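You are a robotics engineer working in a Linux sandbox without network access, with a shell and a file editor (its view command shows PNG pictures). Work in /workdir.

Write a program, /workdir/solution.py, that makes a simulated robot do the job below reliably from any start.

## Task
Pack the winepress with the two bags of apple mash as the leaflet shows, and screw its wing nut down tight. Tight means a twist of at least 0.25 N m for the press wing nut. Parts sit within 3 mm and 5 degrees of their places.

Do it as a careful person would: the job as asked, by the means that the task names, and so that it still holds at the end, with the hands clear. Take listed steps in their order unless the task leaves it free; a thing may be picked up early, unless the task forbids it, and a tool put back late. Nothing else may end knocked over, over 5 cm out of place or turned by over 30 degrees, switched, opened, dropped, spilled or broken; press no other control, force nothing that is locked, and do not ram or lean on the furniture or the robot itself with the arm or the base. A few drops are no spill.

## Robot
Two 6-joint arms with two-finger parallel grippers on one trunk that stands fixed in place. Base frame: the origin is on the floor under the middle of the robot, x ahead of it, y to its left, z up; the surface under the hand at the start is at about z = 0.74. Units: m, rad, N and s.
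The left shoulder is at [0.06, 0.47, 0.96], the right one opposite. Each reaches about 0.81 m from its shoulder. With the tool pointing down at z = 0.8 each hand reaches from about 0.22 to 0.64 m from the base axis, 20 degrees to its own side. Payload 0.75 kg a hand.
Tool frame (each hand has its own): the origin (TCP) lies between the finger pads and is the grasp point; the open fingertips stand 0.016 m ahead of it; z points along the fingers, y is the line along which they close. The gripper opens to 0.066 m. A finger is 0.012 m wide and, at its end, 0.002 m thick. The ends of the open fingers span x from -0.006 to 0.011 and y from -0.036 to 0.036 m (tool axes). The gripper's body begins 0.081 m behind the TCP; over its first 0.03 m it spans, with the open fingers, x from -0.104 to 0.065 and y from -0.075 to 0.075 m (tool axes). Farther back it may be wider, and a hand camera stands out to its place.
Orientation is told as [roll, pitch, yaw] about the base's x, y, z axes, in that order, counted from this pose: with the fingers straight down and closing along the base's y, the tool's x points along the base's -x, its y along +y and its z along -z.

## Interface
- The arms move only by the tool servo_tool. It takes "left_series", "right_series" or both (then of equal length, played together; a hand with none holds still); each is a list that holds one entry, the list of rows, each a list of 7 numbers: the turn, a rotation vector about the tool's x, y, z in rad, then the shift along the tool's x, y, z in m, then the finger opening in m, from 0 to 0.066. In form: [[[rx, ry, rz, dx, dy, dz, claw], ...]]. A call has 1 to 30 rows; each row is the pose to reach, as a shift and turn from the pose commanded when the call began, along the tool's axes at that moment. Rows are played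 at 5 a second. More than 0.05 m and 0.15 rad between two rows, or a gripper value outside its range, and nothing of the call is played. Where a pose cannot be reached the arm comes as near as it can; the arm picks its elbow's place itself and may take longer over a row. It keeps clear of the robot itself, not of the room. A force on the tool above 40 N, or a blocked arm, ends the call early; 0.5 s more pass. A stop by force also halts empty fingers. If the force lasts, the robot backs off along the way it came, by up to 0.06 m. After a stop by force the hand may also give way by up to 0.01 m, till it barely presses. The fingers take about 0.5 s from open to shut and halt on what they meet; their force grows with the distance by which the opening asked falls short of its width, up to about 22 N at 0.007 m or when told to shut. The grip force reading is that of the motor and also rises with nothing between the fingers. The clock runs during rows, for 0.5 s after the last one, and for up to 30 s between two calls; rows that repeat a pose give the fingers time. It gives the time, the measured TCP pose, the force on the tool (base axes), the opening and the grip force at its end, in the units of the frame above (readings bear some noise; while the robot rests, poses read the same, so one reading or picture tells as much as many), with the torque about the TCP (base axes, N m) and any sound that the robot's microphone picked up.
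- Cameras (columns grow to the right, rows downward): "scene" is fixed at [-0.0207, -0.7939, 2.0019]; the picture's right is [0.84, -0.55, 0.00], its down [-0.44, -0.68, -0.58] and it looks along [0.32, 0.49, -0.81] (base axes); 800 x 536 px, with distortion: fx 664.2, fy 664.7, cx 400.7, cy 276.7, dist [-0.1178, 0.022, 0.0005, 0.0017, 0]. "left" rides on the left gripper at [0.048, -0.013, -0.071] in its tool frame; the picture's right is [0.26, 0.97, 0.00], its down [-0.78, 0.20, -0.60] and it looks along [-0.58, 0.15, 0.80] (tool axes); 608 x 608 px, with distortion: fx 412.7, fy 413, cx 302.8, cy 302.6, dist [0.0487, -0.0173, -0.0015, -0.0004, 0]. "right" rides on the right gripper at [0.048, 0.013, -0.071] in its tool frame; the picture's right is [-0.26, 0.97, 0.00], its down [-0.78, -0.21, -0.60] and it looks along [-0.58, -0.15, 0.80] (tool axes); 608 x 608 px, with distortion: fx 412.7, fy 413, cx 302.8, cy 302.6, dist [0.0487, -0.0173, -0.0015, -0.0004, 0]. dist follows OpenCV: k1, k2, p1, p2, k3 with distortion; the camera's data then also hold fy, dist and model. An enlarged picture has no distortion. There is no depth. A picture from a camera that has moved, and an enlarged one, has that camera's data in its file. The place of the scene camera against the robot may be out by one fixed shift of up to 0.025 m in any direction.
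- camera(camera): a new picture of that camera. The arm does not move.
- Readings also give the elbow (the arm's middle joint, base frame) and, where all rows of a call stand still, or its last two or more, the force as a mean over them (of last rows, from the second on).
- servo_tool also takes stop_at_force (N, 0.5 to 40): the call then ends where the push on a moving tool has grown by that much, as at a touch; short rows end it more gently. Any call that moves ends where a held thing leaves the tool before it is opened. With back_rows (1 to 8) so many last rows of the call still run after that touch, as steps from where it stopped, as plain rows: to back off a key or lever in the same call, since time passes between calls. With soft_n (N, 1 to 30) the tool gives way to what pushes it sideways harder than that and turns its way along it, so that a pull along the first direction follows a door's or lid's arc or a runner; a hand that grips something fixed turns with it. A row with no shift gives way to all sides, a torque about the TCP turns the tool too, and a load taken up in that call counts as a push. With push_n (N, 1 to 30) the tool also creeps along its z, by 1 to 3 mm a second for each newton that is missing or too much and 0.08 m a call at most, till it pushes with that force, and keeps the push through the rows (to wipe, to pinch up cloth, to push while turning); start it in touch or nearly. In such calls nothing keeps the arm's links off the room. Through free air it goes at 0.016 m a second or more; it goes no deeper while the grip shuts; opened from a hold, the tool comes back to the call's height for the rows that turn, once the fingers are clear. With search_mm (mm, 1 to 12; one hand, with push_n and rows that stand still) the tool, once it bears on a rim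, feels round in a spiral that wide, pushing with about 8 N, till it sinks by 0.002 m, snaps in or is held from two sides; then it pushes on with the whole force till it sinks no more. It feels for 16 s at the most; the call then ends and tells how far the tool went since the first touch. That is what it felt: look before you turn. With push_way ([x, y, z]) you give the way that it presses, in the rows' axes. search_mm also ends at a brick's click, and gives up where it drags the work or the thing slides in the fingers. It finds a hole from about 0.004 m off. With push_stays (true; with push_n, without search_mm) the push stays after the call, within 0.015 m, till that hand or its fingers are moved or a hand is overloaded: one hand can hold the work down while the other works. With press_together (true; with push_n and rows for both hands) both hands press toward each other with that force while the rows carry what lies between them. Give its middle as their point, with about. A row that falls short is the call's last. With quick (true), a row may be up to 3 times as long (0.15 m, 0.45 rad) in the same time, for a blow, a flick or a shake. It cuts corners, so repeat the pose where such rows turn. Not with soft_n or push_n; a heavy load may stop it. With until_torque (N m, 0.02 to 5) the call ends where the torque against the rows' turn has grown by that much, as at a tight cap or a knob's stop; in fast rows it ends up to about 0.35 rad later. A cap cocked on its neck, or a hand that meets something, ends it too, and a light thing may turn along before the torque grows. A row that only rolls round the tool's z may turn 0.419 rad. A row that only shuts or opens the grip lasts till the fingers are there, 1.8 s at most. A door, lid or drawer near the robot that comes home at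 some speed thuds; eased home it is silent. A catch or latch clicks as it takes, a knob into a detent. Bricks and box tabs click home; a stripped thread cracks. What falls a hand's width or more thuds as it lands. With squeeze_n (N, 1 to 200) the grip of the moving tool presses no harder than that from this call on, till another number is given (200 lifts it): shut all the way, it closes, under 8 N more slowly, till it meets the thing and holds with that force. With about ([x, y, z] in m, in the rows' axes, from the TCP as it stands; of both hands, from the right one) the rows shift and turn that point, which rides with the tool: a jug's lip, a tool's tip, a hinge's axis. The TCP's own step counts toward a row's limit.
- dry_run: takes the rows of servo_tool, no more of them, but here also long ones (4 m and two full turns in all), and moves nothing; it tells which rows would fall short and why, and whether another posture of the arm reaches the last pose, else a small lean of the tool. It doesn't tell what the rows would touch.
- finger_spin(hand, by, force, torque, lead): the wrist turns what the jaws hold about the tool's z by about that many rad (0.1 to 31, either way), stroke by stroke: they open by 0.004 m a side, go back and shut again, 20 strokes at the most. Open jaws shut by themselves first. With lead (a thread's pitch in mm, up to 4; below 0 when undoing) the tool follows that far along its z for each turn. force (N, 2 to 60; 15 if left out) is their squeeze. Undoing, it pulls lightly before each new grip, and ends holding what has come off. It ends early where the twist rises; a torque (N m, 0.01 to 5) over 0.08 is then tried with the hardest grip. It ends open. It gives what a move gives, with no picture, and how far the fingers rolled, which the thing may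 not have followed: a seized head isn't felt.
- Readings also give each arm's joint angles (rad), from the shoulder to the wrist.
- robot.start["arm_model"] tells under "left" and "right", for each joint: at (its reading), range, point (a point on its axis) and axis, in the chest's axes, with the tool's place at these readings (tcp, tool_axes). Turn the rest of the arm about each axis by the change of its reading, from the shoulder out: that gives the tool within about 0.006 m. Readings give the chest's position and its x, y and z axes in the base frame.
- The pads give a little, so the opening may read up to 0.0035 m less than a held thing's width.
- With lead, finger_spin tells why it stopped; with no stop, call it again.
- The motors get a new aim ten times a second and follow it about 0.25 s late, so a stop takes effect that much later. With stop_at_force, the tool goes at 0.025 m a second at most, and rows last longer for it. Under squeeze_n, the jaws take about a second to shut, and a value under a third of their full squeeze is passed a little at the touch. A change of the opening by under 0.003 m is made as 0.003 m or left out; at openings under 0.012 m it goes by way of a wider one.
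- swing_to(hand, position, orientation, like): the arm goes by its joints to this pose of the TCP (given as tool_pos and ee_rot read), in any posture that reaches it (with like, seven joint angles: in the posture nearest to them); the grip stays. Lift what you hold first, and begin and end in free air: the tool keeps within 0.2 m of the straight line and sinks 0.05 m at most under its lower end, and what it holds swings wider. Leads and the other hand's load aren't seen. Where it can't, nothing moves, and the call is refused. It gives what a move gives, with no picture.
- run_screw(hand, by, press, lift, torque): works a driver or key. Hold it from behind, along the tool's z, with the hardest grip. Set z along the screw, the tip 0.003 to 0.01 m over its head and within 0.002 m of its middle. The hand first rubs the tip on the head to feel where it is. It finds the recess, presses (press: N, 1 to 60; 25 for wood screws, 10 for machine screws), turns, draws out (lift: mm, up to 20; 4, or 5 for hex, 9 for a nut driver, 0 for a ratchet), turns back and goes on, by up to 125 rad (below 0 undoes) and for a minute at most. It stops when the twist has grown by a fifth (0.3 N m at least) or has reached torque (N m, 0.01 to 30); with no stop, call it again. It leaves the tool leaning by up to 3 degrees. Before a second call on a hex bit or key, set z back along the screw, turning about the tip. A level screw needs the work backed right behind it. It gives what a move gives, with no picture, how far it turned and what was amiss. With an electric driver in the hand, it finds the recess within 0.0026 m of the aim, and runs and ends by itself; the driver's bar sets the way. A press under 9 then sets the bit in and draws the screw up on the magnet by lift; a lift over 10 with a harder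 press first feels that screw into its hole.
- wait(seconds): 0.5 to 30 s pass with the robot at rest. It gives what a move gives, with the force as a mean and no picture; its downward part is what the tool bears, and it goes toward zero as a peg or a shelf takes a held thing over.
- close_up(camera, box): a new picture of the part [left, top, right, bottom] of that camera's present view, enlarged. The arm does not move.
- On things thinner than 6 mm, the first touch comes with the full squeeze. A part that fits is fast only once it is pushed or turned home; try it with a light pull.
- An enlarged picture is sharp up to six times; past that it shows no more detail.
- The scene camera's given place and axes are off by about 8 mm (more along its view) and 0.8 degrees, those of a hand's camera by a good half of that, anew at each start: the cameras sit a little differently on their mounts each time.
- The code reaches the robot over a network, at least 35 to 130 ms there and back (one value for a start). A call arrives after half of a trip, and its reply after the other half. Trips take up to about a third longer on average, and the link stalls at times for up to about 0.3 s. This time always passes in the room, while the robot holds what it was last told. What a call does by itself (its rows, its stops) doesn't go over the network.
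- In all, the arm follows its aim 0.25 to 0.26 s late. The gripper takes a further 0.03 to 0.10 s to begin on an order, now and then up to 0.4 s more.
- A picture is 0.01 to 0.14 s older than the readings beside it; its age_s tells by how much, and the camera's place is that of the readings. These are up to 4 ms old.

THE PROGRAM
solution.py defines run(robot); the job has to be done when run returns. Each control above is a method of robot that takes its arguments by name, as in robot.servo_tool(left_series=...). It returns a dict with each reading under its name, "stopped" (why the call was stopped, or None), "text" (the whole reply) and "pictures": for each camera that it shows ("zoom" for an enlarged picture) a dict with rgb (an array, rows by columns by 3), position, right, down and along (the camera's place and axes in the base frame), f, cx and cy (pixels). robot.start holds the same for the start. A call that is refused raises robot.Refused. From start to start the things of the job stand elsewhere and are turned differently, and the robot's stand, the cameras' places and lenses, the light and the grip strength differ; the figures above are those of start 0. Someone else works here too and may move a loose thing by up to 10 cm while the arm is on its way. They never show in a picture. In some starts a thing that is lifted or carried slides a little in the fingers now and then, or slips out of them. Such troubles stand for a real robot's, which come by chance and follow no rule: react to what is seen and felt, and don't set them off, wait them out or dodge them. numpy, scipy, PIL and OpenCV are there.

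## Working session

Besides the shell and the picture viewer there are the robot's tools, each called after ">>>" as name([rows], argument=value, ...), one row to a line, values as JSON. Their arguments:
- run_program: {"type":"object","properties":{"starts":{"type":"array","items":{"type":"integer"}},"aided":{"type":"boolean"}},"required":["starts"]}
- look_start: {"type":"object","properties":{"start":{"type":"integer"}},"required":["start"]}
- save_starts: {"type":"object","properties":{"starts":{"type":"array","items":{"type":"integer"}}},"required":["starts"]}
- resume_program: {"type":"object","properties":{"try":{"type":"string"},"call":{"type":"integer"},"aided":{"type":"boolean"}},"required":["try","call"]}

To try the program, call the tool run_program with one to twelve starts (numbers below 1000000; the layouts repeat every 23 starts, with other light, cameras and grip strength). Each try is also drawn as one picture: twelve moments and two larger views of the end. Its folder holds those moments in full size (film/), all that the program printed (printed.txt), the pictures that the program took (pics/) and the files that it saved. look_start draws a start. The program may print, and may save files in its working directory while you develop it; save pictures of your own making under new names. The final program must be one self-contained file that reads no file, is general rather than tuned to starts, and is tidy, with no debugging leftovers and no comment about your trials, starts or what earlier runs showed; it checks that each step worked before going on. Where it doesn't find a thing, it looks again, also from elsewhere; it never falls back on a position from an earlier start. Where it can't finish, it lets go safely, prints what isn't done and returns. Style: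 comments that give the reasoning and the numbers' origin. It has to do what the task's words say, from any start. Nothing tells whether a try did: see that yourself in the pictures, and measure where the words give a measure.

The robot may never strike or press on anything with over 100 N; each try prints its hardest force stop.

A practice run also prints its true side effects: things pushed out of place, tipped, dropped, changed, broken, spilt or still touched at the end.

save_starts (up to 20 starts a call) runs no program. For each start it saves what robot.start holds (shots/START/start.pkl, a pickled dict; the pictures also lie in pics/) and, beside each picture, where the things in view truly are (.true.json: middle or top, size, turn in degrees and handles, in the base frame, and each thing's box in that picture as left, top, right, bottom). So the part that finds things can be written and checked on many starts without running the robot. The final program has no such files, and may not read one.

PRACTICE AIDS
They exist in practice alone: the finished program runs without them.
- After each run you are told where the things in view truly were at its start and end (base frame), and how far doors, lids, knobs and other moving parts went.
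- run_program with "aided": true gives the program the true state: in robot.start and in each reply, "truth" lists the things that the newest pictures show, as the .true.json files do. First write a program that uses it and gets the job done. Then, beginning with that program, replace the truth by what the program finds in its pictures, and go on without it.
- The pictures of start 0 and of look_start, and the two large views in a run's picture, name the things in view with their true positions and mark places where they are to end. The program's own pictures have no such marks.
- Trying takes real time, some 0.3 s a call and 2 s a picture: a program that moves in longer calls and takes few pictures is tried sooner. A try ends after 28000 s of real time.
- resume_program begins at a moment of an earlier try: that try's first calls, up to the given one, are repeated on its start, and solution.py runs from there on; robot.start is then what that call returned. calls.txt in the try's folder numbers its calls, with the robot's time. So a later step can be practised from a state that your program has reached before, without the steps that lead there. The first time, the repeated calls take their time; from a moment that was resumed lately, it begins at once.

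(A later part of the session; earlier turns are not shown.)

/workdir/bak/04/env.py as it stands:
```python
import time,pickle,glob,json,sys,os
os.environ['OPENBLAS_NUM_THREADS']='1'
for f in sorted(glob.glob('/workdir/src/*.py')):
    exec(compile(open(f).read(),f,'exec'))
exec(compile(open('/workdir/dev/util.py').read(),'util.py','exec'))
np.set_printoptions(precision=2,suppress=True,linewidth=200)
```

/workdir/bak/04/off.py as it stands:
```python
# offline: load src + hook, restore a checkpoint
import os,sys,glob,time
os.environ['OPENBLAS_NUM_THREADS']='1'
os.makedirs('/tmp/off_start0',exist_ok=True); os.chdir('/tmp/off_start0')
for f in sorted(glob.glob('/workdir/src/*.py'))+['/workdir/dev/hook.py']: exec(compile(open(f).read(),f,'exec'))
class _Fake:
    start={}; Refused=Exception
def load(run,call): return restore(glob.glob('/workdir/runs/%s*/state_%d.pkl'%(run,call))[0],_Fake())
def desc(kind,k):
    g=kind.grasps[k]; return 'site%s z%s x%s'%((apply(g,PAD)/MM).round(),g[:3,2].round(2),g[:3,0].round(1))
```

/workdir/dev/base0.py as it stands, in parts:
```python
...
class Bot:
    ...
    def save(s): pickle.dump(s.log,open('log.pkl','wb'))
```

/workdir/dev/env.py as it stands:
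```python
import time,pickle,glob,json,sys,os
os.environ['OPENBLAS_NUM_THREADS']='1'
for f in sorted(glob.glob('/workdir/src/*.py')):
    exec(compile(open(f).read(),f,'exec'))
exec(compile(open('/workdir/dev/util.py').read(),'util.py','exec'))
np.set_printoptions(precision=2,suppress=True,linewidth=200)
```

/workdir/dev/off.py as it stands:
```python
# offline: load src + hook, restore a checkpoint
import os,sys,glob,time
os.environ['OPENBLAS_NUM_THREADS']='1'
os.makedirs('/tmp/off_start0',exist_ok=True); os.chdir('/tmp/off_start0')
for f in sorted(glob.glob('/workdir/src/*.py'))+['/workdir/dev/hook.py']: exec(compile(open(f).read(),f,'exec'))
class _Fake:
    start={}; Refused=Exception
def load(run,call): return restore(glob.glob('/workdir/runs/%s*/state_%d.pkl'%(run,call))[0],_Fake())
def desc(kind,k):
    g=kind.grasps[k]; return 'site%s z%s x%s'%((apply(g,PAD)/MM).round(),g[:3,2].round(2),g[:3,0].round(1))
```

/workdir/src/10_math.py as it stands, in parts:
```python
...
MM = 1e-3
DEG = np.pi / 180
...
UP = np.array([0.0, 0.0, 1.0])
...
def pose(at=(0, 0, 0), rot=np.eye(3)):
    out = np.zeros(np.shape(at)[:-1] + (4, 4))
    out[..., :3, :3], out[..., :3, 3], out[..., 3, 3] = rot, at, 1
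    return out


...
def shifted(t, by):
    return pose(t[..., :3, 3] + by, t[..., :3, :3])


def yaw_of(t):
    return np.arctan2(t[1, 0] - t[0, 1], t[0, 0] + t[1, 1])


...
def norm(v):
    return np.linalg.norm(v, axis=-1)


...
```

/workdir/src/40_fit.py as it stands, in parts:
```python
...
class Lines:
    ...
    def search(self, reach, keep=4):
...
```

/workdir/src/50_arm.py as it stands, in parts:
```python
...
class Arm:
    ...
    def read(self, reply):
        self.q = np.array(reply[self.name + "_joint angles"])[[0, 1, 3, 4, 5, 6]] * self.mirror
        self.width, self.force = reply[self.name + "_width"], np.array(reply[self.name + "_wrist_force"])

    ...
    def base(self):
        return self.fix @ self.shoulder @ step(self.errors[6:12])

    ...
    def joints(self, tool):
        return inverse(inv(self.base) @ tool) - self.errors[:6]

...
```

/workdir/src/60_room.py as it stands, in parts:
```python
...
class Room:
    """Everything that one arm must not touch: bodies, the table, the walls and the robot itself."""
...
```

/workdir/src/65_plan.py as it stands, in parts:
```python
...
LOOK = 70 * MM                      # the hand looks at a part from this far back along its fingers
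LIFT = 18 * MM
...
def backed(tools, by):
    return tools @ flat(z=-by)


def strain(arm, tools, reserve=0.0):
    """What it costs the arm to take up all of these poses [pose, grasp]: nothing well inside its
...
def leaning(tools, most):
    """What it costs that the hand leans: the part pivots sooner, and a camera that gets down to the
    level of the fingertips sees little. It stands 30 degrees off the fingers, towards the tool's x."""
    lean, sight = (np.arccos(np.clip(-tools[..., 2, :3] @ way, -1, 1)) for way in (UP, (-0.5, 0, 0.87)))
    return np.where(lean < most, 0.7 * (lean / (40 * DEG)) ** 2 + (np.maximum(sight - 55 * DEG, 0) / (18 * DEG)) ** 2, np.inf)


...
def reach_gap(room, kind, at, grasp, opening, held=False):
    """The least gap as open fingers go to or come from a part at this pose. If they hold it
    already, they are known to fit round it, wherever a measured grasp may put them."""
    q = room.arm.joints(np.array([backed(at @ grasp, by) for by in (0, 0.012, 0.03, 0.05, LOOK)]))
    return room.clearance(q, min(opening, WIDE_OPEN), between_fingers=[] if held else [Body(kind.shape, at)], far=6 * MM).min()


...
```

```bash
cd /workdir && cat src/65_plan.py src/77_shove.py
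```

```text
# ---------------------------------------------------------------- choosing grasps

LOOK = 70 * MM                      # the hand looks at a part from this far back along its fingers
LIFT = 18 * MM
ROOMY, NARROW = 14 * MM, 5 * MM     # how much wider than a part the fingers open, with and without room


def backed(tools, by):
    return tools @ flat(z=-by)


def strain(arm, tools, reserve=0.0):
    """What it costs the arm to take up all of these poses [pose, grasp]: nothing well inside its
    range, more with a nearly straight elbow or wrist, where friction tells most, and inf beyond."""
    q = arm.joints(np.array(tools))
    cost = (np.maximum(1.1 - q[..., 2], 0) / 0.4) ** 2 + (np.maximum(0.6 - q[..., 4], 0) / 0.35) ** 2
    cost += (np.maximum(0.8 - q[..., 2], 0) / 0.12) ** 2
    cost += (np.maximum(abs(q[..., 5]) - 2.6, 0) / 0.3) ** 2 + (np.maximum(q[..., 4] - 1.8, 0) / 0.3) ** 2
    steady = abs(np.diff(q, axis=0)).max(-1).max(0) < 1.5
    return np.where(reachable(q, reserve).all(0) & steady, cost.max(0), np.inf)


def tightness(gap):
    return np.inf if gap < 0 else 4 * max(1 - gap / (5 * MM), 0) ** 2 + 6 * (gap < SNUG)


def lift_of(kind):
    return LIFT + (24 * MM if kind is PINS else 0)      # a pin's prongs have to leave their holes


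def leaning(tools, most):
    """What it costs that the hand leans: the part pivots sooner, and a camera that gets down to the
    level of the fingertips sees little. It stands 30 degrees off the fingers, towards the tool's x."""
    lean, sight = (np.arccos(np.clip(-tools[..., 2, :3] @ way, -1, 1)) for way in (UP, (-0.5, 0, 0.87)))
    return np.where(lean < most, 0.7 * (lean / (40 * DEG)) ** 2 + (np.maximum(sight - 55 * DEG, 0) / (18 * DEG)) ** 2, np.inf)


def pick_strain(arm, kind, tools):
    return strain(arm, [backed(tools, LOOK), tools, shifted(tools, lift_of(kind) * UP)]) + leaning(tools, 90 * DEG)


def rest_cost(arm, kind, attitude):
    """What it costs to set a part down so with each grasp; the hand's body has to stay clear of the table."""
    tools = pose(rot=attitude) @ kind.grasps
    clear = carry(tools, arm.palm.corners)[..., 2].min(1) > (kind.shape.corners @ attitude[2]).min() + 12 * MM
    return np.where(clear, leaning(tools, 70 * DEG), np.inf)


def place_strain(arm, place, turned_by, grasps, reserve=0.0):
    tools = [place.target(turned_by, out, up) @ grasps for out, up in (*place.kind.way, (0, 0))]
    twists = (15 * DEG, 30 * DEG, 45 * DEG) if place.kind is NUTS else ()       # to start its thread
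    tools += [place.target(turned_by - twist) @ grasps for twist in twists]
    return strain(arm, tools + [backed(tools[-1], LOOK)], reserve) + leaning(tools[0], (62 + 12 * reserve) * DEG)


def reach_gap(room, kind, at, grasp, opening, held=False):
    """The least gap as open fingers go to or come from a part at this pose. If they hold it
    already, they are known to fit round it, wherever a measured grasp may put them."""
    q = room.arm.joints(np.array([backed(at @ grasp, by) for by in (0, 0.012, 0.03, 0.05, LOOK)]))
    return room.clearance(q, min(opening, WIDE_OPEN), between_fingers=[] if held else [Body(kind.shape, at)], far=6 * MM).min()


def place_gap(room, place, turned_by, grasp, width, held=False):
    kind = place.kind
    tools = np.array([place.target(turned_by, out, up) @ grasp for out, up in (*kind.way, (0, 0))])
    gap = room.clearance(between(room.arm.joints(tools), 0.04), width, far=6 * MM).min()
    return gap if gap < -2 * MM else min(gap, reach_gap(room, kind, place.target(turned_by), grasp, width + NARROW, held))


def cheapest(offers, surcharge, tries=150):
    """The (cost, offer) with the least sum of its known cost and a surcharge that is slow to work out."""
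    best = np.inf, None
    for cost, *offer in sorted(offers, key=lambda o: o[0])[:tries]:
        if cost >= best[0]:
            break
        best = min(best, (cost + surcharge(*offer), offer), key=lambda b: b[0])
    return best


class Planner:
    """Weighs the ways of bringing one of some things to one of some places."""

    def __init__(self, bench, things, places, doubt=0):
        """`doubt` scatters the grasps' costs, so that one that has failed is not chosen again and again."""
        self.bench, self.things, self.places, self.kind = bench, things, places, places[0].kind
        self.costs = self.kind.costs + doubt * bench.chance.random(len(self.kind.costs))
        self.place_cost, self.pick_cost = lru_cache(None)(self.place_cost), lru_cache(None)(self.pick_cost)
        # For each arm and grasp that can serve a place: (cost, arm, grasp's number, place, turn).
        self.endings, self.meant = [], None
        for arm in bench.arms:
            for place in places:
                for turned_by in place.turns:
                    costs = self.costs + place_strain(arm, place, turned_by, self.kind.grasps)
                    self.endings += [(costs[k], arm, k, place, turned_by) for k in np.flatnonzero((costs < np.inf) & self.kind.true)]

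    def place_cost(self, arm, k, place, turned_by):
        room = self.bench.room(arm, [t for t in self.things if t.place is place or t is arm.load])
        return tightness(place_gap(room, place, turned_by, self.kind.grasps[k], self.kind.widths[k]))

    def pick_cost(self, arm, k, thing):
        room, kind = self.bench.room(arm, [thing]), self.kind
        return tightness(reach_gap(room, kind, thing.pose, kind.grasps[k], kind.widths[k] + NARROW + 2 * MM))

    def pick(self, limit):
        """(arm, grasp's number, thing): for one move if that costs less than the limit, else for the first of two,
        between which the part is set down nearer to the press or changes hands. The part and its
        place are chosen so that the next part can still reach the other place."""
        kind = self.kind
        strains = {(arm, thing): np.where(kind.usual | (not thing.upright), pick_strain(arm, kind, thing.pose @ kind.grasps), np.inf)
                   for arm in self.bench.arms for thing in self.things}

        def surcharge(arm, k, thing, place, turned_by):
            cost = self.place_cost(arm, k, place, turned_by)
            return cost if cost == np.inf else cost + self.pick_cost(arm, k, thing)

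        taken = {thing.place for thing in self.things}
        moves = {(thing, place): cheapest([(cost + 0.5 * strains[arm, thing][k], arm, k, thing, place, turned_by)
                                           for cost, arm, k, to, turned_by in self.endings if to is place], surcharge, tries=250)
                 for thing in self.things for place in self.places if thing.place is place or place not in taken and not thing.place}
        cheap = {pair: cost for pair, (cost, _) in moves.items() if cost < limit}
        if cheap:
            pair = min(cheap, key=lambda pair: 1.1 * cheap[pair] + min([20] + [cheap[p] for p in cheap if not {*p} & {*pair}]))
            self.meant = pair[1]
            return moves[pair][1][:3]
        resting = np.min([rest_cost(self.bench.arms[0], kind, attitude) + index // 2 * 2 for index, (attitude, _) in enumerate(kind.rests)], 0)
        offers = [(self.costs[k] + min(resting[k], 8) + 0.5 * costs[k], arm, k, thing)
                  for (arm, thing), costs in strains.items() for k in np.flatnonzero(costs < np.inf)]
        return cheapest(offers, self.pick_cost, tries=600)[1]

    def place(self, arm):
        """(place, turn) for the part as it now lies in the hand, or None."""
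        grasp, room = inv(arm.grip), self.bench.room(arm, [arm.load])
        taken = {thing.place for thing in self.things if thing is not arm.load}
        offers = [(place_strain(arm, place, turned_by, grasp[None], 0.6)[0] + 5 * (place is not self.meant), place, turned_by)
                  for place in self.places if place not in taken for turned_by in place.turns]
        return cheapest(offers, lambda place, turned_by: tightness(place_gap(room, place, turned_by, grasp, arm.width, True) + 2 * MM))[1]

    def free_spots(self, arm, attitude, fall):
        """Poses on the table, with their costs, at which this hand can set its load down in that way."""
        kind, area, berth = self.kind, self.bench.area, (25 if self.kind is PINS else 10) * MM
        x, y, yaw = (v.ravel() for v in np.meshgrid(np.arange(area[0] + 0.04, 0.66, 0.02), np.arange(-0.45, 0.45, 0.02),
                                                    np.arange(24) * 15 * DEG))
        # Where the fingertips reach lower than the part, it is let go that much above the table.
        tips = np.vstack([apply(tip.pose, tip.shape.corners) for tip in arm.fingers(inv(arm.grip), FINGER_TIPS, width=arm.width + ROOMY)])
        foot = np.r_[(attitude @ kind.shape.middle)[:2], min((kind.shape.corners @ attitude[2]).min(), (tips @ attitude[2]).min() - 3 * MM)]
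        poses = pose(np.c_[x, y, np.full(x.size, TABLE)], about(2, yaw)) @ pose(-foot, attitude)
        costs = pick_strain(arm, kind, poses @ inv(arm.grip))
        costs += 2 * norm(poses[:, :2, 3] - arm.load.pose[:2, 3]) + 3 * norm(poses[:, :2, 3] - self.bench.press.pose[:2, 3])
        poses, costs = poses[costs < np.inf], costs[costs < np.inf]
        for points in (kind.shape.cloud(30 * MM)[::4], kind.shape.cloud(14 * MM)):
            spread = carry(poses, np.vstack([points, apply(fall, points)]))
            free = (spread[..., 0].min(1) > area[0] + 0.02) & (gaps_to(spread, self.bench.bodies([arm.load]), berth + MM) > berth)
            poses, costs = poses[free], costs[free]
        # There has to be room above too: under the dish a part would fit, but not the hand.
        roomy = norm(carry(poses @ fall, kind.shape.middle[None])[:, 0, :2] - self.bench.press.pose[:2, 3]) > 0.12 + berth
        return poses[roomy], costs[roomy]

    def stopover(self, arm, attitude, fall):
        """A free spot where the held part can be set down and taken up again for its place. Failing
        that, the one most easily reached, from where it can be moved on once more; or None."""
        kind, room, (poses, down) = self.kind, self.bench.room(arm), self.free_spots(arm, attitude, fall)
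        landed = poses @ fall

        @lru_cache(None)
        def set_down(n):
            return tightness(reach_gap(room, kind, poses[n], inv(arm.grip), arm.width + ROOMY, True))

        def take_up(n, taker, k, bodies):
            return tightness(reach_gap(Room(taker, bodies, self.bench.area), kind, landed[n], kind.grasps[k], kind.widths[k] + ROOMY))

        def surcharge(n, taker, k):
            return np.inf if set_down(n) == np.inf else set_down(n) + take_up(n, taker, k, room.bodies)

        # Of the spots for each way onward, the easiest are tried closely and the rest ever more thinly.
        onward, served, sample = [], 0, (np.arange(30) ** 1.8).astype(int)
        for cost, taker, k, place, turned_by in sorted(self.endings, key=lambda ending: ending[0]):
            if served == 20 or not len(poses) or landed[0, 2, 2] > 0.9 and not kind.usual[k]:
                continue
            costs = cost + down + pick_strain(taker, kind, landed @ kind.grasps[k])
            if costs.min() < np.inf and take_up(costs.argmin(), taker, k, []) < np.inf and self.place_cost(taker, k, place, turned_by) < np.inf:
                costs += self.place_cost(taker, k, place, turned_by)
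                onward += [(costs[n], n, taker, k) for n in np.argsort(costs)[sample[sample < len(costs)]] if costs[n] < np.inf]
                served += 1
        nearer = [(down[n], n) for n in np.argsort(down)[::7]]
        offer = cheapest(onward, surcharge, tries=400)[1] or cheapest(nearer, set_down, tries=400)[1]
        return offer and poses[offer[0]]

    def meeting(self, giver):
        """(pose in mid-air, grasp's number) for the other hand to take the part over, or None.
        Best is a grasp with which it can go on to a place; else one with which it can stand it up."""
        kind, taker, chance = self.kind, giver.twin, np.random.default_rng(0)
        spots = chance.uniform((0.24, -0.12, TABLE + 0.16), (0.5, 0.12, TABLE + 0.5), (12000, 3))
        given = pose(spots, Rotation.from_quat(chance.normal(size=(len(spots), 4))).as_matrix())
        giving = strain(giver, [given, backed(given, LOOK)]) + 5 * (spots[:, 2] - TABLE)
        given, giving = given[giving < np.inf], giving[giving < np.inf]
        poses, onward = given @ giver.grip, np.where(kind.usual & kind.true, kind.costs + 12, np.inf)
        for cost, arm, k, place, turned_by in sorted(self.endings, key=lambda ending: ending[0])[:300]:
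            if arm is taker and kind.usual[k]:
                onward[k] = min(onward[k], cost + self.place_cost(arm, k, place, turned_by))
        onward += leaning(kind.grasps, 90 * DEG)

        def surcharge(n, k):
            cost = 0
            for arm, grasp, width, other, tool in ((taker, kind.grasps[k], kind.widths[k], giver, given[n]),
                                                   (giver, inv(giver.grip), giver.width, taker, poses[n] @ kind.grasps[k])):
                hand = other.bodies(other.joints(tool), kind.widths[k] if other is taker else None)
                room = Room(arm, self.bench.bodies([giver.load]) + hand, self.bench.area)
                cost += 2 * tightness(reach_gap(room, kind, poses[n], grasp, width + NARROW + 2 * MM, arm is giver) - MM)
            return cost

        offers = []
        for k in np.flatnonzero(onward < np.inf):
            taken = poses @ kind.grasps[k]
            costs = onward[k] + giving + strain(taker, [backed(taken, LOOK), taken])
            offers += [(costs[n], n, k) for n in np.argsort(costs)[:9:4] if costs[n] < np.inf]
        offer = cheapest(offers, surcharge, tries=600)[1]
        return offer and (poses[offer[0]], offer[1])


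# ---------------------------------------------------------------- where no grasp gets hold of a part

FORK = 20 * MM                      # the fingertips push side by side, this far apart
# A bag on its side is 2 mm too long for the fingers. Like a book on a shelf, it tips up when fingertips
# press on its top near one end and drag that briskly over the edge below: this path, as (forward, up).
TOPPLE = np.array([(0, 8), (0, 0), (88, -18)]) * MM
PRESSURE = 13                       # N: with less the fingertips skid over the cloth


class Shove:
    """Stands a fallen bag up, or slides a part to where there is more room for the hand."""

    def __init__(self, bench, thing):
        self.bench, self.thing, offers = bench, thing, []
        lean, side, flip = (v.ravel() * DEG for v in np.meshgrid(range(-60, 61, 12), range(-48, 49, 12), (0, 180)))
        rots = about(0, side) @ about(1, -lean) @ DOWN @ about(2, flip)
        edges = np.array([(-1.3, 0, 14), (8.7, 0, 14)]) * MM @ np.swapaxes(rots, 1, 2)      # of the fingertips
        for cost, frame, path, travel in self.strokes():
            # A push is made with the foremost edge. Toppling takes the lowest, and fingers that lean out of the bag's way.
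            way, fit_for = ((-1, 0, 0), (lean <= 0) & (abs(side) < 30 * DEG)) if path is TOPPLE else ((1, 0, 0), lean > -30 * DEG)
            hands = pose(-edges[np.arange(len(rots)), (edges @ way).argmax(1)], rots)[fit_for]
            tools = np.array([frame @ shifted(hands, (forward, 0, up)) for forward, up in path])
            tools = np.array([backed(tools[0], LOOK), *tools, backed(tools[-1], 40 * MM)])
            for arm in bench.arms:
                costs = cost + strain(arm, tools) + leaning(tools[0], 70 * DEG) + 3 * abs(side[fit_for])
                if path is TOPPLE:              # the fingertips bite best on a stroke away from the shoulder
                    costs -= 1.5 * frame[:3, 0] @ unit(thing.middle - arm.base[:3, 3])
                offers += [(costs[n], arm, tools[:, n], frame[:3, 0] * travel) for n in np.flatnonzero(costs < np.inf)]
        self.offer = cheapest(offers, self.surcharge, tries=900)[1]

    def strokes(self):
        """(cost, frame at the first touch with x forward, path, how far the part goes)"""
        bench, thing, chance = self.bench, self.thing, self.bench.chance
        points, others = apply(thing.pose, thing.shape.cloud(6 * MM)), bench.bodies([thing])
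        floor, options = points[:, 2].min(), []
        for heading in np.arange(24) * 15 * DEG:
            for height in (5 * MM, 10 * MM, 16 * MM):
                for travel in (0.03, 0.06):
                    frame = flat(*thing.middle[:2], floor + height, heading) @ flat(y=chance.normal(0, thing.shape.radius / 6))
                    local = apply(inv(frame), points)
                    met = local[(abs(local[:, 1]) < FORK / 2 + 4 * MM) & (local[:, 2] > -MM), 0]
                    if len(met):
                        options.append((6 + 2 * chance.random(), frame @ flat(met.min()), [(-8 * MM, 0), (travel, 0)], travel))
        if thing.kind is BAGS and abs(thing.pose[2, 2]) < 0.3 and floor < TABLE + 8 * MM:
            for side in (1, -1):
                frame = flat(*thing.middle[:2], TABLE + 44 * MM, np.arctan2(*side * thing.pose[1::-1, 2]))
                options.append((0, frame @ flat(22 * MM), TOPPLE, 0.04))
        for cost, frame, path, travel in options:
            swept = (points[::5] + np.linspace(0, travel, 5)[:, None, None] * frame[:3, 0] + 2 * MM * UP).astype(np.float32)
            gaps, edge = gaps_to(swept, others, 0.06), swept[..., 0].min(1) - bench.area[0]
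            remote = np.hypot(swept.mean(1)[:, 0] - 0.38, np.maximum(abs(swept.mean(1)[:, 1]) - 0.25, 0))     # from easy reach
            if gaps.min() > min(gaps[0] - MM, 3 * MM) and edge[-1] > min(edge[0], 0.02) and remote[-1] < max(remote[0], 0.22):
                yield cost + 50 * (0.06 - gaps[-1]) + 10 * remote[-1], frame, path, travel

    def surcharge(self, arm, tools, _):
        room, q = self.bench.room(arm, [self.thing]), arm.joints(tools)
        gap = room.clearance(between(q[:2], 0.05), FORK, between_fingers=[self.thing], far=6 * MM).min()
        return tightness(gap if gap < 0 else min(gap, room.clearance(between(q[1:], 0.05), FORK, far=6 * MM).min()))

    def carry_out(self):
        bench, thing, (arm, tools, travel) = self.bench, self.thing, self.offer
        bench.park(arm.twin)
        arm.opening, own, views = FORK, inv(thing.pose), []
        bench.travel(arm, arm.joints(tools[0]))
        for tool in (backed(tools[1], 30 * MM), tools[1]):
            views.append(bench.look(arm, thing.middle))
            bench.locate(thing, views, 5)
            # The stroke follows the part as it is seen now, but keeps level.
            change = thing.pose @ own
            change = flat(*thing.middle[:2], 0, yaw_of(change)) @ flat(*-apply(inv(change), thing.middle)[:2])
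            arm.slide_to(change @ tool, within=1.5 * MM)
        path = arm.joints(change @ tools[2:-1])
        if len(path) == 1:
            arm.follow(path, 0.12, free=False, stop_at_force=25)
        else:
            for q, pace in zip(path, (0.08, 9)):
                arm.follow([q - PRESSURE * jacobian(q)[2] / STIFFNESS], pace, free=False)
        arm.slide_to(change @ tools[-1])
        thing.expect(shifted(thing.pose, travel))
        bench.lose(thing)
```

```bash
cd /workdir && python3 -c "
from PIL import Image
im=Image.open('runs/052_start16103/pics/365_scene.png').crop((300,100,600,380)).resize((750,700),Image.LANCZOS); im.save('/tmp/a.png')"; cat src/60_room.py | sed -n 1,70p; grep -n "LEAFLET" -B3 -A6 src/25_parts.py | head -40
```

```text
# ---------------------------------------------------------------- keeping clear

WIDE = 16 * MM                      # berth on the way from one spot to another
SNUG = 1.2 * MM                     # least gap beside a finger that pictures guide
LEVERS = np.array([0.5, 0.5, 0.35, 0.15, 0.2, 0.08])    # roughly how far the hand goes for each joint's radian


def to_segment(points, a, b):
    along = b - a
    share = ((points - a) * along).sum(-1, keepdims=True) / ((along * along).sum(-1, keepdims=True) + 1e-12)
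    return norm(points - a - np.clip(share, 0, 1) * along)


def carry(tools, points):
    return (points @ np.swapaxes(tools[:, :3, :3], 1, 2) + tools[:, None, :3, 3]).astype(np.float32)


def gaps_to(points, bodies, far):
    """For points [pose, point, xyz]: each pose's least distance from the bodies, up to `far`."""
    gap, centres = np.full(points.shape[:2], far), points.mean(1)
    spans = norm(points - centres[:, None]).max(1)
    for body in bodies:
        shape = body.shape
        close = np.flatnonzero(norm(centres - apply(body.pose, shape.middle)) < spans + shape.radius + far)
        local = (points[close] - body.pose[:3, 3].astype(np.float32)) @ body.pose[:3, :3].astype(np.float32)
        rows, columns = np.nonzero((abs(local - shape.middle) < shape.half + far).all(2))
        for part in (slice(k, k + 8000) for k in range(0, len(rows), 8000)):
            cells = close[rows[part]], columns[part]
            gap[cells] = np.minimum(gap[cells], shape.distance(local[rows[part], columns[part]]))
    return gap.min(1)


class Room:
    """Everything that one arm must not touch: bodies, the table, the walls and the robot itself."""

    def __init__(self, arm, bodies, area):
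        self.arm, self.bodies, self.area = arm, bodies, area

    def gaps(self, points, bodies, far):
        x, y, z = np.moveaxis(points, -1, 0)
        # Walls stand behind and to the left of the table; the robot's plinth is 0.09 higher than it.
        room = np.minimum.reduce([z - TABLE, self.area[1] - x, np.maximum(self.area[3] + 0.02 - y, 0.2 - x),
                                  np.maximum(z - TABLE - 0.09, x - 0.2)])
        return np.minimum(room.min(1), gaps_to(points, bodies, far))

    def clearance(self, q, opening, grip=None, shape=None, between_fingers=(), fine=True, far=WIDE + 2 * MM):
        """The least gap for each posture. The hand's body and the arm, which pictures don't guide,
        count as fatter than they are. `shape` rides in the hand at the pose `grip`."""
        arm, spacing = self.arm, (4 if fine else 9) * MM
        elbow, wrist, tools = forward(q + arm.errors[:6])
        elbow, wrist, tools = apply(arm.base, elbow), apply(arm.base, wrist), arm.base @ tools
        points = [part[side].cloud(step_size) + (0, side * opening / 2, 0) for side in (1, -1)
                  for part, step_size in ((FINGER_TIPS, spacing), (FINGERS, 2 * spacing))]
        if shape is not None:
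            points.append(apply(grip, shape.cloud(9 * MM)))
        limbs = np.stack([*np.linspace(elbow, wrist, 9), wrist + 0.04 * tools[:, :3, 2]], 1)
        everything = self.bodies + list(between_fingers)
        fingers = carry(tools, np.vstack(points))
        gap = [self.gaps(fingers, self.bodies, far), np.where(gaps_to(fingers, between_fingers, MM) > 0, far, -far),
               self.gaps(carry(tools, arm.palm.cloud(14 * MM)), everything, far + 6 * MM) - 6 * MM,
               self.gaps(limbs.astype(np.float32), everything, far + 0.042) - 0.042]
        hand = carry(tools, np.vstack([arm.palm.cloud(30 * MM), *(p[::6] for p in points)]))
        shoulder = arm.base[:3, 3]
        for a, b, radius in ((shoulder - 0.2 * UP, shoulder, 0.09), (shoulder, elbow[:, None], 0.05)):
            gap.append(to_segment(hand, a, b).min(1) - radius)
        # The housing behind the hand swings close to the forearm; that gap is known well.
        housing = carry(tools, arm.palm.pieces[2])
        gap.append(np.where(to_segment(housing, elbow[:, None], wrist[:, None]).min(1) > 0.036, far, -far))
82-FINGERS, FAT_FINGERS = ({side: Shape(finger_pieces(side, fat)) for side in (1, -1)} for fat in (0.0, 1.2))
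83-FINGER_TIPS, FINGER_ROOTS = ({side: Shape(finger_pieces(side)[part]) for side in (1, -1)} for part in (slice(1), slice(1, 3)))
84-# An A3 sheet that leans back by 30 degrees, in strips so that its slope shows in the height map.
85:LEAFLET = Shape([(PAPER, [box(x, 151, -210, 210, z, z)[0] for x, z in ((0.577 * low, low), (0.577 * low + 25, low + 43))])
86-                 for low in range(0, 257, 43)])
```

View /tmp/a.png

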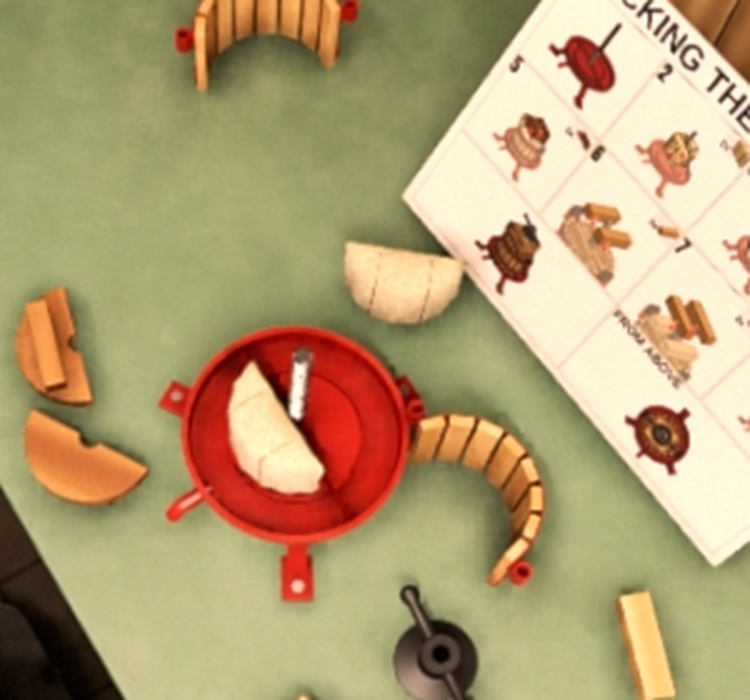

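```bash
cd /workdir && cat src/55_kinds.py
```

```text
# ---------------------------------------------------------------- how each part is held and where it goes

PAD = np.array([3.7, 0, 8]) * MM    # middle of the fingertips' gripping faces, in the tool's axes
DOWN = np.diag([-1.0, 1.0, -1.0])   # the tool's axes when it points down and closes along y


LEANS = np.r_[0, 10, -10, np.arange(20, 181, 8), -np.arange(20, 180, 8)]
ALONG_X, ALONG_Y, ALONG_Z = about(2, np.pi / 2), np.eye(3), about(0, np.pi / 2)     # ways for the fingers to close


class Kind:
    """A sort of part. `sites` are the places to pinch it: point and width in mm, way of closing
    and a cost; `spare` ones serve only when it has fallen over. At each site the hand may lean
    about the closing line, which clears the spindle and lengthens the reach, and face either way.
    `way` leads into the part's place: (outwards, upwards) in mm. `period` is the turn after which
    it looks alike; one that is `two_faced` also does so upside down. `rests` are the ways to set it
    down on the table: its attitude as it is let go, and how it moves on from there, in its own axes."""

    def __init__(self, name, shape, count, period, sites=(), spare=(), way=(), rough=0.3 * MM, two_faced=False,
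                 rests=((np.eye(3), np.eye(4)),)):
        self.name, self.shape, self.count, self.period, self.rough = name, shape, count, period, rough
        self.two_faced, self.rests = two_faced, rests
        self.way, rows = np.array(way) * MM, []
        for index, (point, width, axes, cost) in enumerate([*sites, *spare]):
            # Tipping the closing line as well makes the part turn as it is gripped: a last resort.
            for roll in (0,) if cost else (0, 14, -14, 25, -25, 34, -34):
                for lean in LEANS[abs(LEANS) <= 60] if roll else LEANS:
                    for flip in (0, np.pi):
                        rot = axes @ about(0, roll * DEG) @ about(1, lean * DEG) @ DOWN @ about(2, flip)
                        rows.append((pose((point + abs(roll) / 8 * UP) * MM, rot) @ pose(-PAD), axes[:, 1] * np.cos(flip),
                                     (width + abs(roll) / 4) * MM, cost + (4 + abs(roll) / 5 if roll else 0),
                                     index < len(sites) and abs(lean) <= 60, roll == 0))
        if rows:
            self.grasps, self.normals, self.widths, self.costs, self.usual, self.true = map(np.array, zip(*rows))


def bag_site(along, height):
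    back = np.sqrt(53 ** 2 - max(abs(along) - 5, 0) ** 2)
    return ((9 + back) / 2, along, height), back - 9, ALONG_X, abs(along) / 20 + abs(height - 50) / 20


def toppling(tilt):
    """A pin can't stand on the table. Let go at a tilt, it falls flat about the tips of its prongs."""
    tips, rise = np.array([0, 0, -24 * MM]), np.sign(tilt) * (3.7 - 2.2 * abs(np.sin(tilt * DEG))) * (abs(tilt) < 90) * MM
    return about(0, tilt * DEG), pose(tips, about(0, (90 * np.sign(tilt) - tilt) * DEG)) @ pose((0, rise, 0) - tips)


def flopping(tilt):
    """A nut held by the rim of its flange can't be set down level. Let go at a tilt, it falls about the opposite rim."""
    rim = np.array([0, -np.sign(tilt) * 34 * MM, 0])
    return about(0, tilt * DEG), pose(rim, about(0, -tilt * DEG)) @ pose(-rim)


def stave_site(angle, height, cost, thickness=9.9):
    return about(2, angle) @ (57.3 + thickness / 2, 0, height), thickness, about(2, angle) @ ALONG_X, cost


BAGS = Kind("bag", BAG, 2, 2 * np.pi, [bag_site(y, z) for y in (0, 16, -16, 21, -21) for z in (50, 56)],
            [bag_site(y, z) for y in (0, 21, -21) for z in (14, 34)], [(14, 40), (7, 6), (0, 4)], rough=0.9 * MM, two_faced=True)
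# The fingers take a stave's top, where they stay above the bag and the outer one bears on the hoop.
BASKETS = Kind("basket half", BASKET, 2, 2 * np.pi, [stave_site(a, 86, round(abs(a) - 0.19, 1) * 1.5) for a in STAVES[1:-1]],
               [stave_site(a, 8, 1 + abs(a), 7.7) for a in STAVES] + [stave_site(a, z, 2, 7.7) for a in STAVES[::7] for z in (42, 52)],
               [(9, 95), (9, 20), (0, 4)])
PINS = Kind("pin", PIN, 2, np.pi, [((0, 0, 13), 8, ALONG_Y, 0), ((0, 0, 12), 32, ALONG_X, 0.3)],
            [((0, y, z), width, axes, 1) for y in (5, -5) for z, width, axes in ((10, 32, ALONG_X), (10, 20, ALONG_Z))],
            [(0, 42), (0, 27)], rests=[toppling(side * tilt) for tilt in (90, 60, 25) for side in (1, -1)])
BOARDS = Kind("board", BOARD, 2, 2 * np.pi, [((28.3, y, 24.5), 17.7, ALONG_X, abs(y) / 25) for y in (0, 12, -12, 22, -22)],
              [((32, 0, 6), 46, ALONG_X, 1)] + [((x, y, 7), 14, ALONG_Z, 1) for x, y in ((48, 0), (10, 26), (10, -26))],
              [(14, 30), (-1.1, 18), (-0.6, 4)])
BLOCKS = Kind("block", BLOCK, 4, np.pi, [((x, 0, 14), 24, ALONG_Y, (x / 22) ** 2) for x in (0, 14, -14, 22, -22, 31, -31)],
              [((x, y, 11), 22, ALONG_Z, 0.5) for x in (22, -22, 32, -32) for y in (2, -2)], [(8, 25), (0, 4)], two_faced=True)
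NUTS = Kind("wing nut", NUT, 1, np.pi, [((0, 0, 22), 31.2, about(2, a * DEG), abs(a) / 30) for a in (0, 15, -15, 30, -30)],
            [((x, 0, 22), 13, ALONG_Y, 5) for x in (42, -42)] + [((0, y, 3.3), 6.7, ALONG_Z, 1) for y in (27, -27)],
            [(0, 28), (0, 11)], rests=[flopping(tilt) for tilt in (0, 45, -45)])
HOLDERS = Kind("pin holder", HOLDER, 1, np.pi)
KINDS = (BASKETS, BAGS, HOLDERS, BOARDS, NUTS, BLOCKS, PINS)      # the bulkiest first


class Thing(Body):
    """A loose part. `place` is the place in the press that it has been put to, if any, and `inspected`
    its pose there as last measured with care."""

    def __init__(self, kind, at):
        super().__init__(kind.shape, at, rough=kind.rough)
        self.kind, self.place, self.inspected, self.creep = kind, None, at, np.zeros(3)
        self.times_put = self.fumbles = 0
        self.resting = self.checked = False

    @property
    def middle(self):
        return apply(self.pose, self.shape.middle)

    @property
    def slides_home(self):
        return self.place is not None and self.resting and self.place.miss(self.pose) < 2

    @property
    def least_share(self):
        """Of its edges that must show for it to count as seen. A pin's head loses up to half in its own shadow."""
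        return 0.4 if self.kind is PINS else 0.55

    @property
    def upright(self):
        return self.pose[2, 2] > np.cos(12 * DEG)


class Place:
    """Where a part belongs: a frame whose x points away from the spindle, and the turns about its z at
    which the part is right. It may be aimed a little off that, by `lead`: mm along x and y, and degrees."""

    def __init__(self, kind, frame, turns=(0,), lead=(0, 0, 0)):
        self.kind, self.frame, self.turns, self.lead = kind, frame, np.array(turns, float), np.multiply(lead, (MM, MM, DEG))

    def target(self, turned_by, out=0.0, up=0.0, aimed=True):
        x, y, yaw = aimed * self.lead
        return self.frame @ flat(out + x, y, up, turned_by + yaw)

    def nearest_turn(self, at):
        return self.turns[abs(wrap(self.turns - yaw_of(inv(self.frame) @ at))).argmin()]

    def miss(self, at, fresh=False):
        """How far a part at this pose is from the place, as a share of the 3 mm and 5 degrees allowed. A `fresh`
        one is judged by where it was aimed, and a fresh basket half by 2.5 degrees, lest the pins miss its
        sockets. The nut needs no such check: the spindle centres it."""
        target, middle = self.target(self.nearest_turn(at), aimed=fresh), self.kind.shape.middle
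        shift = apply(at, middle) - apply(target, middle)
        turned_by = norm(turn_of((inv(target) @ at)[:3, :3])) * (2 if fresh and self.kind is BASKETS else 1)
        return (self.kind is not NUTS) * max(norm(shift) / (3 * MM), turned_by / (5 * DEG))


def leaflet_steps(press):
    """The places, step by step as the leaflet has them. The heights are those of the parts piled
    up: platform 64, bags 68, boards 30, blocks 22; the baskets stand on the tray's floor. A bag is aimed
    outwards since it settles towards the rib, and a board lest the next one land on its edge. As the nut
    comes tight, its flange drags the upper blocks clockwise by a few mm and degrees, so they are aimed the other way."""
    def pair(kind, out, height, angle=0.0, **more):
        return [Place(kind, press @ flat(yaw=angle + half) @ flat(out * MM, 0, height * MM), **more) for half in (0, np.pi)]

    across = (np.pi / 2, -np.pi / 2)
    return [pair(BAGS, 0, 64, lead=(0.5, 0, 0)), pair(BASKETS, 0, 56), pair(PINS, SOCKET[1], 146, np.pi / 2, turns=across),
            pair(BOARDS, 0, 132, lead=(0.6, 0, 0)), pair(BLOCKS, 28, 162, np.pi / 2, turns=across),
            pair(BLOCKS, 28, 184, turns=across, lead=(0, 1.5, 1.5)),
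            [Place(NUTS, press @ flat(z=217 * MM), np.arange(24) * 15 * DEG)]]
```

```bash
cd /workdir && cat > dev/why.py <<'EOF'
exec(open('/workdir/dev/off.py').read())
P = load(sys.argv[1], int(sys.argv[2])); b = P.bench
t = next(t for t in b.things if t.kind.name.startswith(sys.argv[3]) and not t.place); kind = t.kind
print(t.middle, yaw_of(t.pose) / DEG, 'press', b.press.pose[:3, 3], 'leaflet', b.fixtures[1].pose[:3, 3], yaw_of(b.fixtures[1].pose) / DEG, [a.base[:3, 3] for a in b.arms])
for arm in b.arms:
    tools = t.pose @ kind.grasps
    for name, ts in (('look', [backed(tools, LOOK), tools, shifted(tools, LIFT * UP)]), ('nolook', [backed(tools, .03), tools, shifted(tools, LIFT * UP)])):
      for reserve in (0, 1):
        c = strain(arm, ts, reserve) + leaning(tools, 90 * DEG); ok = np.flatnonzero(c < np.inf)
        print(arm.name, name, reserve, len(ok), 'usual', kind.usual[ok].sum())
    c = strain(arm, [backed(tools, LOOK), tools, shifted(tools, LIFT * UP)], 1) + leaning(tools, 90 * DEG); ok = np.flatnonzero(c < np.inf)
    room = b.room(arm, [t]); gs = [(reach_gap(room, kind, t.pose, kind.grasps[k], kind.widths[k] + 7 * MM), k) for k in ok]
    for g, k in sorted(gs, reverse=True)[:6]:
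        per = {(getattr(getattr(x, 'kind', 0), 'name', 'fix%d' % i)): round(reach_gap(Room(arm, [x], b.area), kind, t.pose, kind.grasps[k], kind.widths[k] + 7 * MM) / MM, 1) for i, x in enumerate(room.bodies)}
        print('   gap %.1f' % (g / MM), desc(kind, k), kind.usual[k], 'c %.1f' % c[k], arm.joints(tools[k]).round(2), {n: v for n, v in per.items() if v < 1})
EOF
python3 dev/why.py 052_start16103 198 bag
```

```text
[ 0.63 -0.02  0.78] -132.61912857779416 press [ 0.48 -0.09  0.74] leaflet [ 0.71 -0.14  0.74] 5.0 [array([0.05, 0.48, 0.96]), array([ 0.04, -0.46,  0.96])]
left look 0 0 usual 0
left look 1 5 usual 5
left nolook 0 0 usual 0
left nolook 1 5 usual 5
   gap 6.0 site[ 30. -21.  56.] z[ 0.    0.79 -0.62] x[-0.   0.6  0.8] True c 4.7 [-0.69  1.17  0.74 -0.11  0.31 -3.  ] {}
   gap 6.0 site[ 30. -21.  56.] z[ 0.    0.79 -0.62] x[-0.  -0.6 -0.8] True c 5.9 [-0.69  1.18  0.69 -0.1   0.34  0.13] {}
   gap 6.0 site[ 30. -21.  50.] z[ 0.    0.79 -0.62] x[-0.   0.6  0.8] True c 4.8 [-0.69  1.18  0.74 -0.11  0.3  -3.  ] {}
   gap 6.0 site[ 30. -21.  50.] z[ 0.    0.79 -0.62] x[-0.  -0.6 -0.8] True c 6.0 [-0.69  1.2   0.68 -0.1   0.33  0.13] {}
   gap 6.0 site[ 30. -16.  56.] z[ 0.    0.79 -0.62] x[-0.   0.6  0.8] True c 5.8 [-0.69  1.2   0.68 -0.1   0.34 -3.01] {}
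right look 0 0 usual 0
right look 1 0 usual 0
right nolook 0 0 usual 0
right nolook 1 0 usual 0
```

```bash
cd /workdir && cat > /tmp/mv.py <<'EOF'
import glob, re, numpy as np
rows=[]
for f in sorted(glob.glob('/workdir/runs/0[345]*/log.txt')):
    L=open(f).read().split('\n')
    for i,l in enumerate(L):
        if 'TROUBLE' in l and ('not where it was' in l or 'disturbed' in l):
            lose=[x for x in L[i-1:i+4] if 'LOSE' in x]; made=[x for x in L[i:i+14] if 'MADE OUT' in x]
            if lose and made:
                g=lambda x:np.array(re.search(r'[a-z] \[([^\]]*)\]',x).group(1).split(),float)
                a,b=g(lose[0]),g(made[0]); d=np.linalg.norm((b-a)[:2])
                if d>.025 and abs(a[2]-b[2])<.015 and d<.15: rows.append((lose[0].split('LOSE ')[1][:5],a[:2],b[:2],d,min(np.hypot(b[0]-.06,b[1]-s) for s in(.47,-.47))))
print(len(rows), np.percentile([r[3] for r in rows],(0,25,50,75,100)).round(3), np.percentile([r[4] for r in rows],(0,25,50,75,90,100)).round(3))
from collections import Counter; print(Counter(r[0] for r in rows))
for r in sorted(rows,key=lambda r:-r[4])[:6]: print(r[0],r[1],r[2],round(r[3],2),round(r[4],2))
EOF
python3 /tmp/mv.py; python3 -c "
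import pickle
s=pickle.load(open('/workdir/shots/1012/start.pkl','rb'))
m=s['arm_model']['right']; js=m['joints'] if 'joints' in m else m
print([j['range'] for j in js])"; cat dev/lying_dry.py | head -40
```

```text
exec(open('/workdir/dev/plan_dry.py').read().split("if __name__")[0])
# attitude: direction (own axes) that points down
ATT={'bas_back':(BASKETS,(1,0,0),.25),'bas_face':(BASKETS,(-1,0,0),0),'bas_head':(BASKETS,(0,0,1),0),
 'boa_head':(BOARDS,(0,0,1),0),'boa_tilt':(BOARDS,(-.67,0,.74),0),'boa_edge':(BOARDS,(-1,0,0),0),
 'nut_head':(NUTS,(0,0,1),0),'nut_side':(NUTS,(0,.87,.5),0),'blo_side':(BLOCKS,(0,1,0),0),'blo_end':(BLOCKS,(1,0,0),0),'blo_up':(BLOCKS,(0,0,-1),0),
 'pin_flat':(PINS,(0,1,0),0),'pin_edge':(PINS,(1,0,0),0),'pin_head':(PINS,(0,0,1),0),
 'bag_face':(BAGS,(-1,0,0),0),'bag_back':(BAGS,(1,0,0),.1),'bag_up':(BAGS,(0,0,-1),0),'bas_up':(BASKETS,(0,0,-1),0),'boa_up':(BOARDS,(0,0,-1),0),'nut_up':(NUTS,(0,0,-1),0)}
def scene(name,seed):
    kind,down,rock=ATT[name]; rng=np.random.default_rng(seed); s=int(rng.integers(20)); b=bench_of(s); b.steps=steps=leaflet_steps(b.press.pose)
    n=[i for i,p in enumerate(steps) if p[0].kind is kind][0]
    todo=[p for st in steps[:n] for p in st]+([steps[n][rng.integers(2)]] if rng.random()<.5 and kind is not NUTS else [])
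    for p in todo:
        t=[t for t in b.things if t.kind is p.kind and not t.place][0]; t.place=p; t.pose=p.target(p.turns[0]); t.resting=True
    t=[t for t in b.things if t.kind is kind and not t.place][-1]; home=t.middle
    b.things=[u for u in b.things if u is t or u.kind is not kind or u.place]
    for _ in range(500):
        d=about(2,rng.normal(0,rock))@unit(np.array(down,float)); rot=about(2,rng.uniform(0,7))@tipping(d).as_matrix()
        xy=(home+(b.press.pose[:3,3]-home)*rng.uniform(0,1.1)+rng.normal(0,.05,3))[:2]
        P=pose((*xy,0),rot)@pose(-kind.shape.middle); P[2,3]+=TABLE-apply(P,kind.shape.corners)[:,2].min()
        pts=apply(P,kind.shape.cloud(6*MM))
        if pts[:,0].min()>b.area[0] and gaps_to(pts[None].astype(np.float32),b.bodies([t]),3*MM)[0]>MM and norm(xy-b.press.pose[:2,3])>.085: break
    t.pose=P; b.detours=0
    return b,t,[p for p in steps[n] if p not in todo],s
def case(a):
    name,seed=a; b,t,op,s=scene(name,seed); out=[]; t0=time.time(); d=(t.middle-b.press.pose[:3,3])[:2]; head='%s %d L%d at %s r%.0f:'%(name,seed,s,t.middle[:2],norm(d)/MM)
    try:
        for it in range(4):
            if not t.place: bring(b,op,out,[])
    except Trouble as e: out.append('!!! %s'%e)
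    return head+' '+' '.join(o[4:] for o in out)+('' if t.place else '  FAIL')+' %.0fs'%(time.time()-t0)
if __name__=='__main__':
    n=int(sys.argv[1])
    with mp.Pool(2) as pool:
        for r in pool.imap(case,[(name,k) for name in sys.argv[2:] for k in range(n)]): print(r,flush=True)Traceback (most recent call last):
  File "/tmp/mv.py", line 10, in <module>
    a,b=g(lose[0]),g(made[0]); d=np.linalg.norm((b-a)[:2])
                   ~^^^^^^^^^
  File "/tmp/mv.py", line 9, in <lambda>
    g=lambda x:np.array(re.search(r'[a-z] \[([^\]]*)\]',x).group(1).split(),float)
                        ^^^^^^^^^^^^^^^^^^^^^^^^^^^^^^^^^^^^^^^^
AttributeError: 'NoneType' object has no attribute 'group'
Traceback (most recent call last):
  File "<string>", line 5, in <module>
    print([j['range'] for j in js])
           ~^^^^^^^^^
TypeError: string indices must be integers, not 'str'
```

```bash
cd /workdir && sed -i "s/r'\[a-z\] \\\\\[(\[^\\\\\]\]\*)\\\\\]'/r'[a-z] +\\\\[([^\\\\]]*)\\\\]'/; s/if lose and made:/if lose and made and '[' in made[0][8:]:/; s/made=\[x for x in L\[i:i+14\] if 'MADE OUT' in x\]/made=[x for x in L[i:i+14] if 'MADE OUT' in x and 'up [' in x]/" /tmp/mv.py; python3 /tmp/mv.py 2>&1 | tail -9; python3 -c "
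import pickle
s=pickle.load(open('/workdir/shots/1012/start.pkl','rb'))
m=s['arm_model']['right']; print(str(m)[:900])" | grep -o "'range': \[[^]]*\]" | tr '\n' ' '; cat dev/plan_dry.py
```

```text
41 [0.032 0.064 0.08  0.091 0.104] [0.349 0.444 0.541 0.617 0.688 0.726]
Counter({'bag [': 17, 'baske': 10, 'board': 7, 'block': 5, 'wing ': 1, 'pin [': 1})
bag [ [0.58 0.05] [ 0.63 -0.02] 0.09 0.73
bag [ [0.68 0.31] [0.72 0.22] 0.1 0.71
baske [ 0.56 -0.03] [ 0.61 -0.03] 0.05 0.7
baske [0.61 0.05] [0.67 0.13] 0.1 0.7
bag [ [0.58 0.12] [0.62 0.07] 0.06 0.69
bag [ [0.59 0.06] [0.63 0.13] 0.08 0.66
'range': [[-3.05433, 3.05433] exec(open('/workdir/dev/off.py').read()); os.chdir('/workdir'); note=lambda *a:None
import multiprocessing as mp
class R: pass
LIMIT=float(os.environ.get('LIMIT',7.5))
apply_m=lambda T,m:T[:,:3,:3]@m+T[:,:3,3]
KK={k.shape:k for k in KINDS+(PINS,)}
LEAF={2:(711,-18,-7),3:(737,-153,5),4:(698,-110,-3),5:(723,65,5),6:(805,-77,1),7:(692,-151,-4),8:(733,-127,-3),9:(759,-36,8),10:(722,-88,8),11:(699,-46,5),13:(747,-84,0),14:(704,-162,-10),15:(723,-85,10),16:(771,32,-7),17:(765,-86,8),18:(680,-50,-5)}
def bench_of(s):
    st,T=start_of(s); r=R(); r.start=st; r.Refused=Exception; b=Bench(r); px,py=_PP[s]
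    for a in b.arms: a.q=a.goal=a.parked
    b.area=np.array([px-.225,px+.525,py-.675,py+.675]); b.press=Body(PRESS,flat(px,py,TABLE)); L=LEAF.get(s,(px*1e3+260,py*1e3,0)); b.fixtures=[b.press,Body(LEAFLET,flat(L[0]*MM,L[1]*MM,TABLE,L[2]*DEG))]
    b.things=[Thing(KK[k],P) for k,P in (true_pose(t) for t in T if t['name'] in KIND)]
    b.detours=0; return b
def bring(b,op,out,tilts):
    kind=op[0].kind; pl=Planner(b,[t for t in b.things if t.kind is kind and not t.place],op); o=pl.pick(np.inf if b.detours else LIMIT); tag=''
    if o and pl.meant: tag='=%.0f'%min(c+0.5*pick_strain(a,kind,(o[2].pose@kind.grasps[k])[None])[0]+pl.place_cost(a,k,p,t)+pl.pick_cost(a,k,o[2]) for c,a,k,p,t in pl.endings if a is o[0] and k==o[1] and p is pl.meant)
    if o is None:
        t=pl.things[0]; s=Shove(b,t)
        if not s.offer: raise Trouble('no grasp')
        tip=len(s.offer[1])>4; out.append('    %s%.0f'%('TIP' if tip else 'PUSH',np.arccos(-s.offer[1][0][2,2])/DEG)); t.pose=shifted(t.pose,s.offer[2])
        if tip: t.pose=flat(*(t.middle-.015*unit(s.offer[2]))[:2],TABLE,np.arctan2(*s.offer[2][1::-1])+np.pi*(t.pose[2,0]<0))@pose(-BAG.middle*(1,1,0))
        return
    arm,k,thing=o
    def grab(arm,k):
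        arm.opening=kind.widths[k]+ROOMY; n1=len(b.room(arm,alone=False).route(arm.joints(backed(thing.pose@kind.grasps[k],LOOK))))
        arm.load=thing; arm.grip=inv(kind.grasps[k]); arm.width=kind.widths[k]; g=thing.pose@kind.grasps[k]
        out.append('%s %s%.0f%s'%(kind.name[:3],arm.name[0],np.arccos(-g[2,2])/DEG,'' if kind.true[k] else 'R')+tag); return n1
    def go(arm,entry):
        t1=time.time(); legs=b.room(arm,alone=False).route(arm.joints(entry@inv(arm.grip))); T=arm.tool(between([arm.goal,*legs],.03))@arm.grip
        tilts.append((np.arccos(T[:,2,2].min().clip(-1,1))/DEG,(T[:,2,3].max()-max(T[0,2,3],T[-1,2,3]))/MM,np.average(T[1:,2,3]-TABLE,weights=norm(np.diff(T[:,:3,3],axis=0)))/MM,(apply_m(T,arm.load.shape.middle)[:,0].min()-b.area[0])/MM,len(legs),10*(time.time()-t1))); arm.q=arm.goal=legs[-1]
    grab(arm,k); arm.q=arm.goal=arm.joints(shifted(thing.pose,lift_of(kind)*UP)@kind.grasps[k])
    for _ in range(4):
        o=pl.place(arm)
        if o: go(arm,o[0].target(o[1],*kind.way[0])); thing.pose=o[0].target(o[1]); thing.place=o[0]; b.detours=0; break
        b.detours+=1; P,F=next((P for P in ((pl.stopover(arm,*r),r[1]) for r in kind.rests) if P[0] is not None),(None,None))
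        if P is not None: go(arm,shifted(P,LIFT*UP)); thing.pose=P@F; out[-1]+=' FERRY'+('%.0f'%(np.arccos(P[2,2])/DEG) if kind is PINS else ''); break
        m=pl.meeting(arm)
        if m is None: raise Trouble('no meeting')
        go(arm,m[0]); thing.pose=m[0]; out[-1]+=' HAND z%.2f'%(m[0][2,3]-TABLE); taker=b.other(arm); grab(taker,m[1]); taker.q=taker.goal=taker.joints(m[0]@kind.grasps[m[1]])
        arm.goal=arm.q=arm.joints(backed(arm.tool(),LOOK)); arm.load=None; b.room(arm,alone=False).route(arm.parked); arm.q=arm.goal=arm.parked; arm=taker
    arm.load=None; arm.q=arm.goal=arm.parked
def dry(s):
    b=bench_of(s); out=[]; t0=time.time(); tilts=[]
    try:
      for places in leaflet_steps(b.press.pose):
        for it in range(8):
            op=[p for p in places if not any(t.place is p for t in b.things)]
            if op: bring(b,op,out,tilts)
      c=Crank(b,[t for t in b.things if t.kind is NUTS][0],1); out.append('crank %s%.0f'%(c.arm.name[0],np.arccos(-c.rot[2,2])/DEG))
    except Trouble as e: out.append('!!! %s'%e)
    return '%d %.0fs '%(s,time.time()-t0)+'; '.join(out),tilts
if __name__=='__main__':
    with mp.Pool(2) as pool: Rs=pool.map(dry,list(map(int,sys.argv[1:])) or range(20),1)
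    for line,_ in Rs: print(line)
    print('tilt, extra height, mean height, edge, legs, time*10; percentiles 0 10 50 75 90 100',np.percentile(np.array(sum((t for _,t in Rs),[])),(0,10,50,75,90,100),axis=0).round().T)
```

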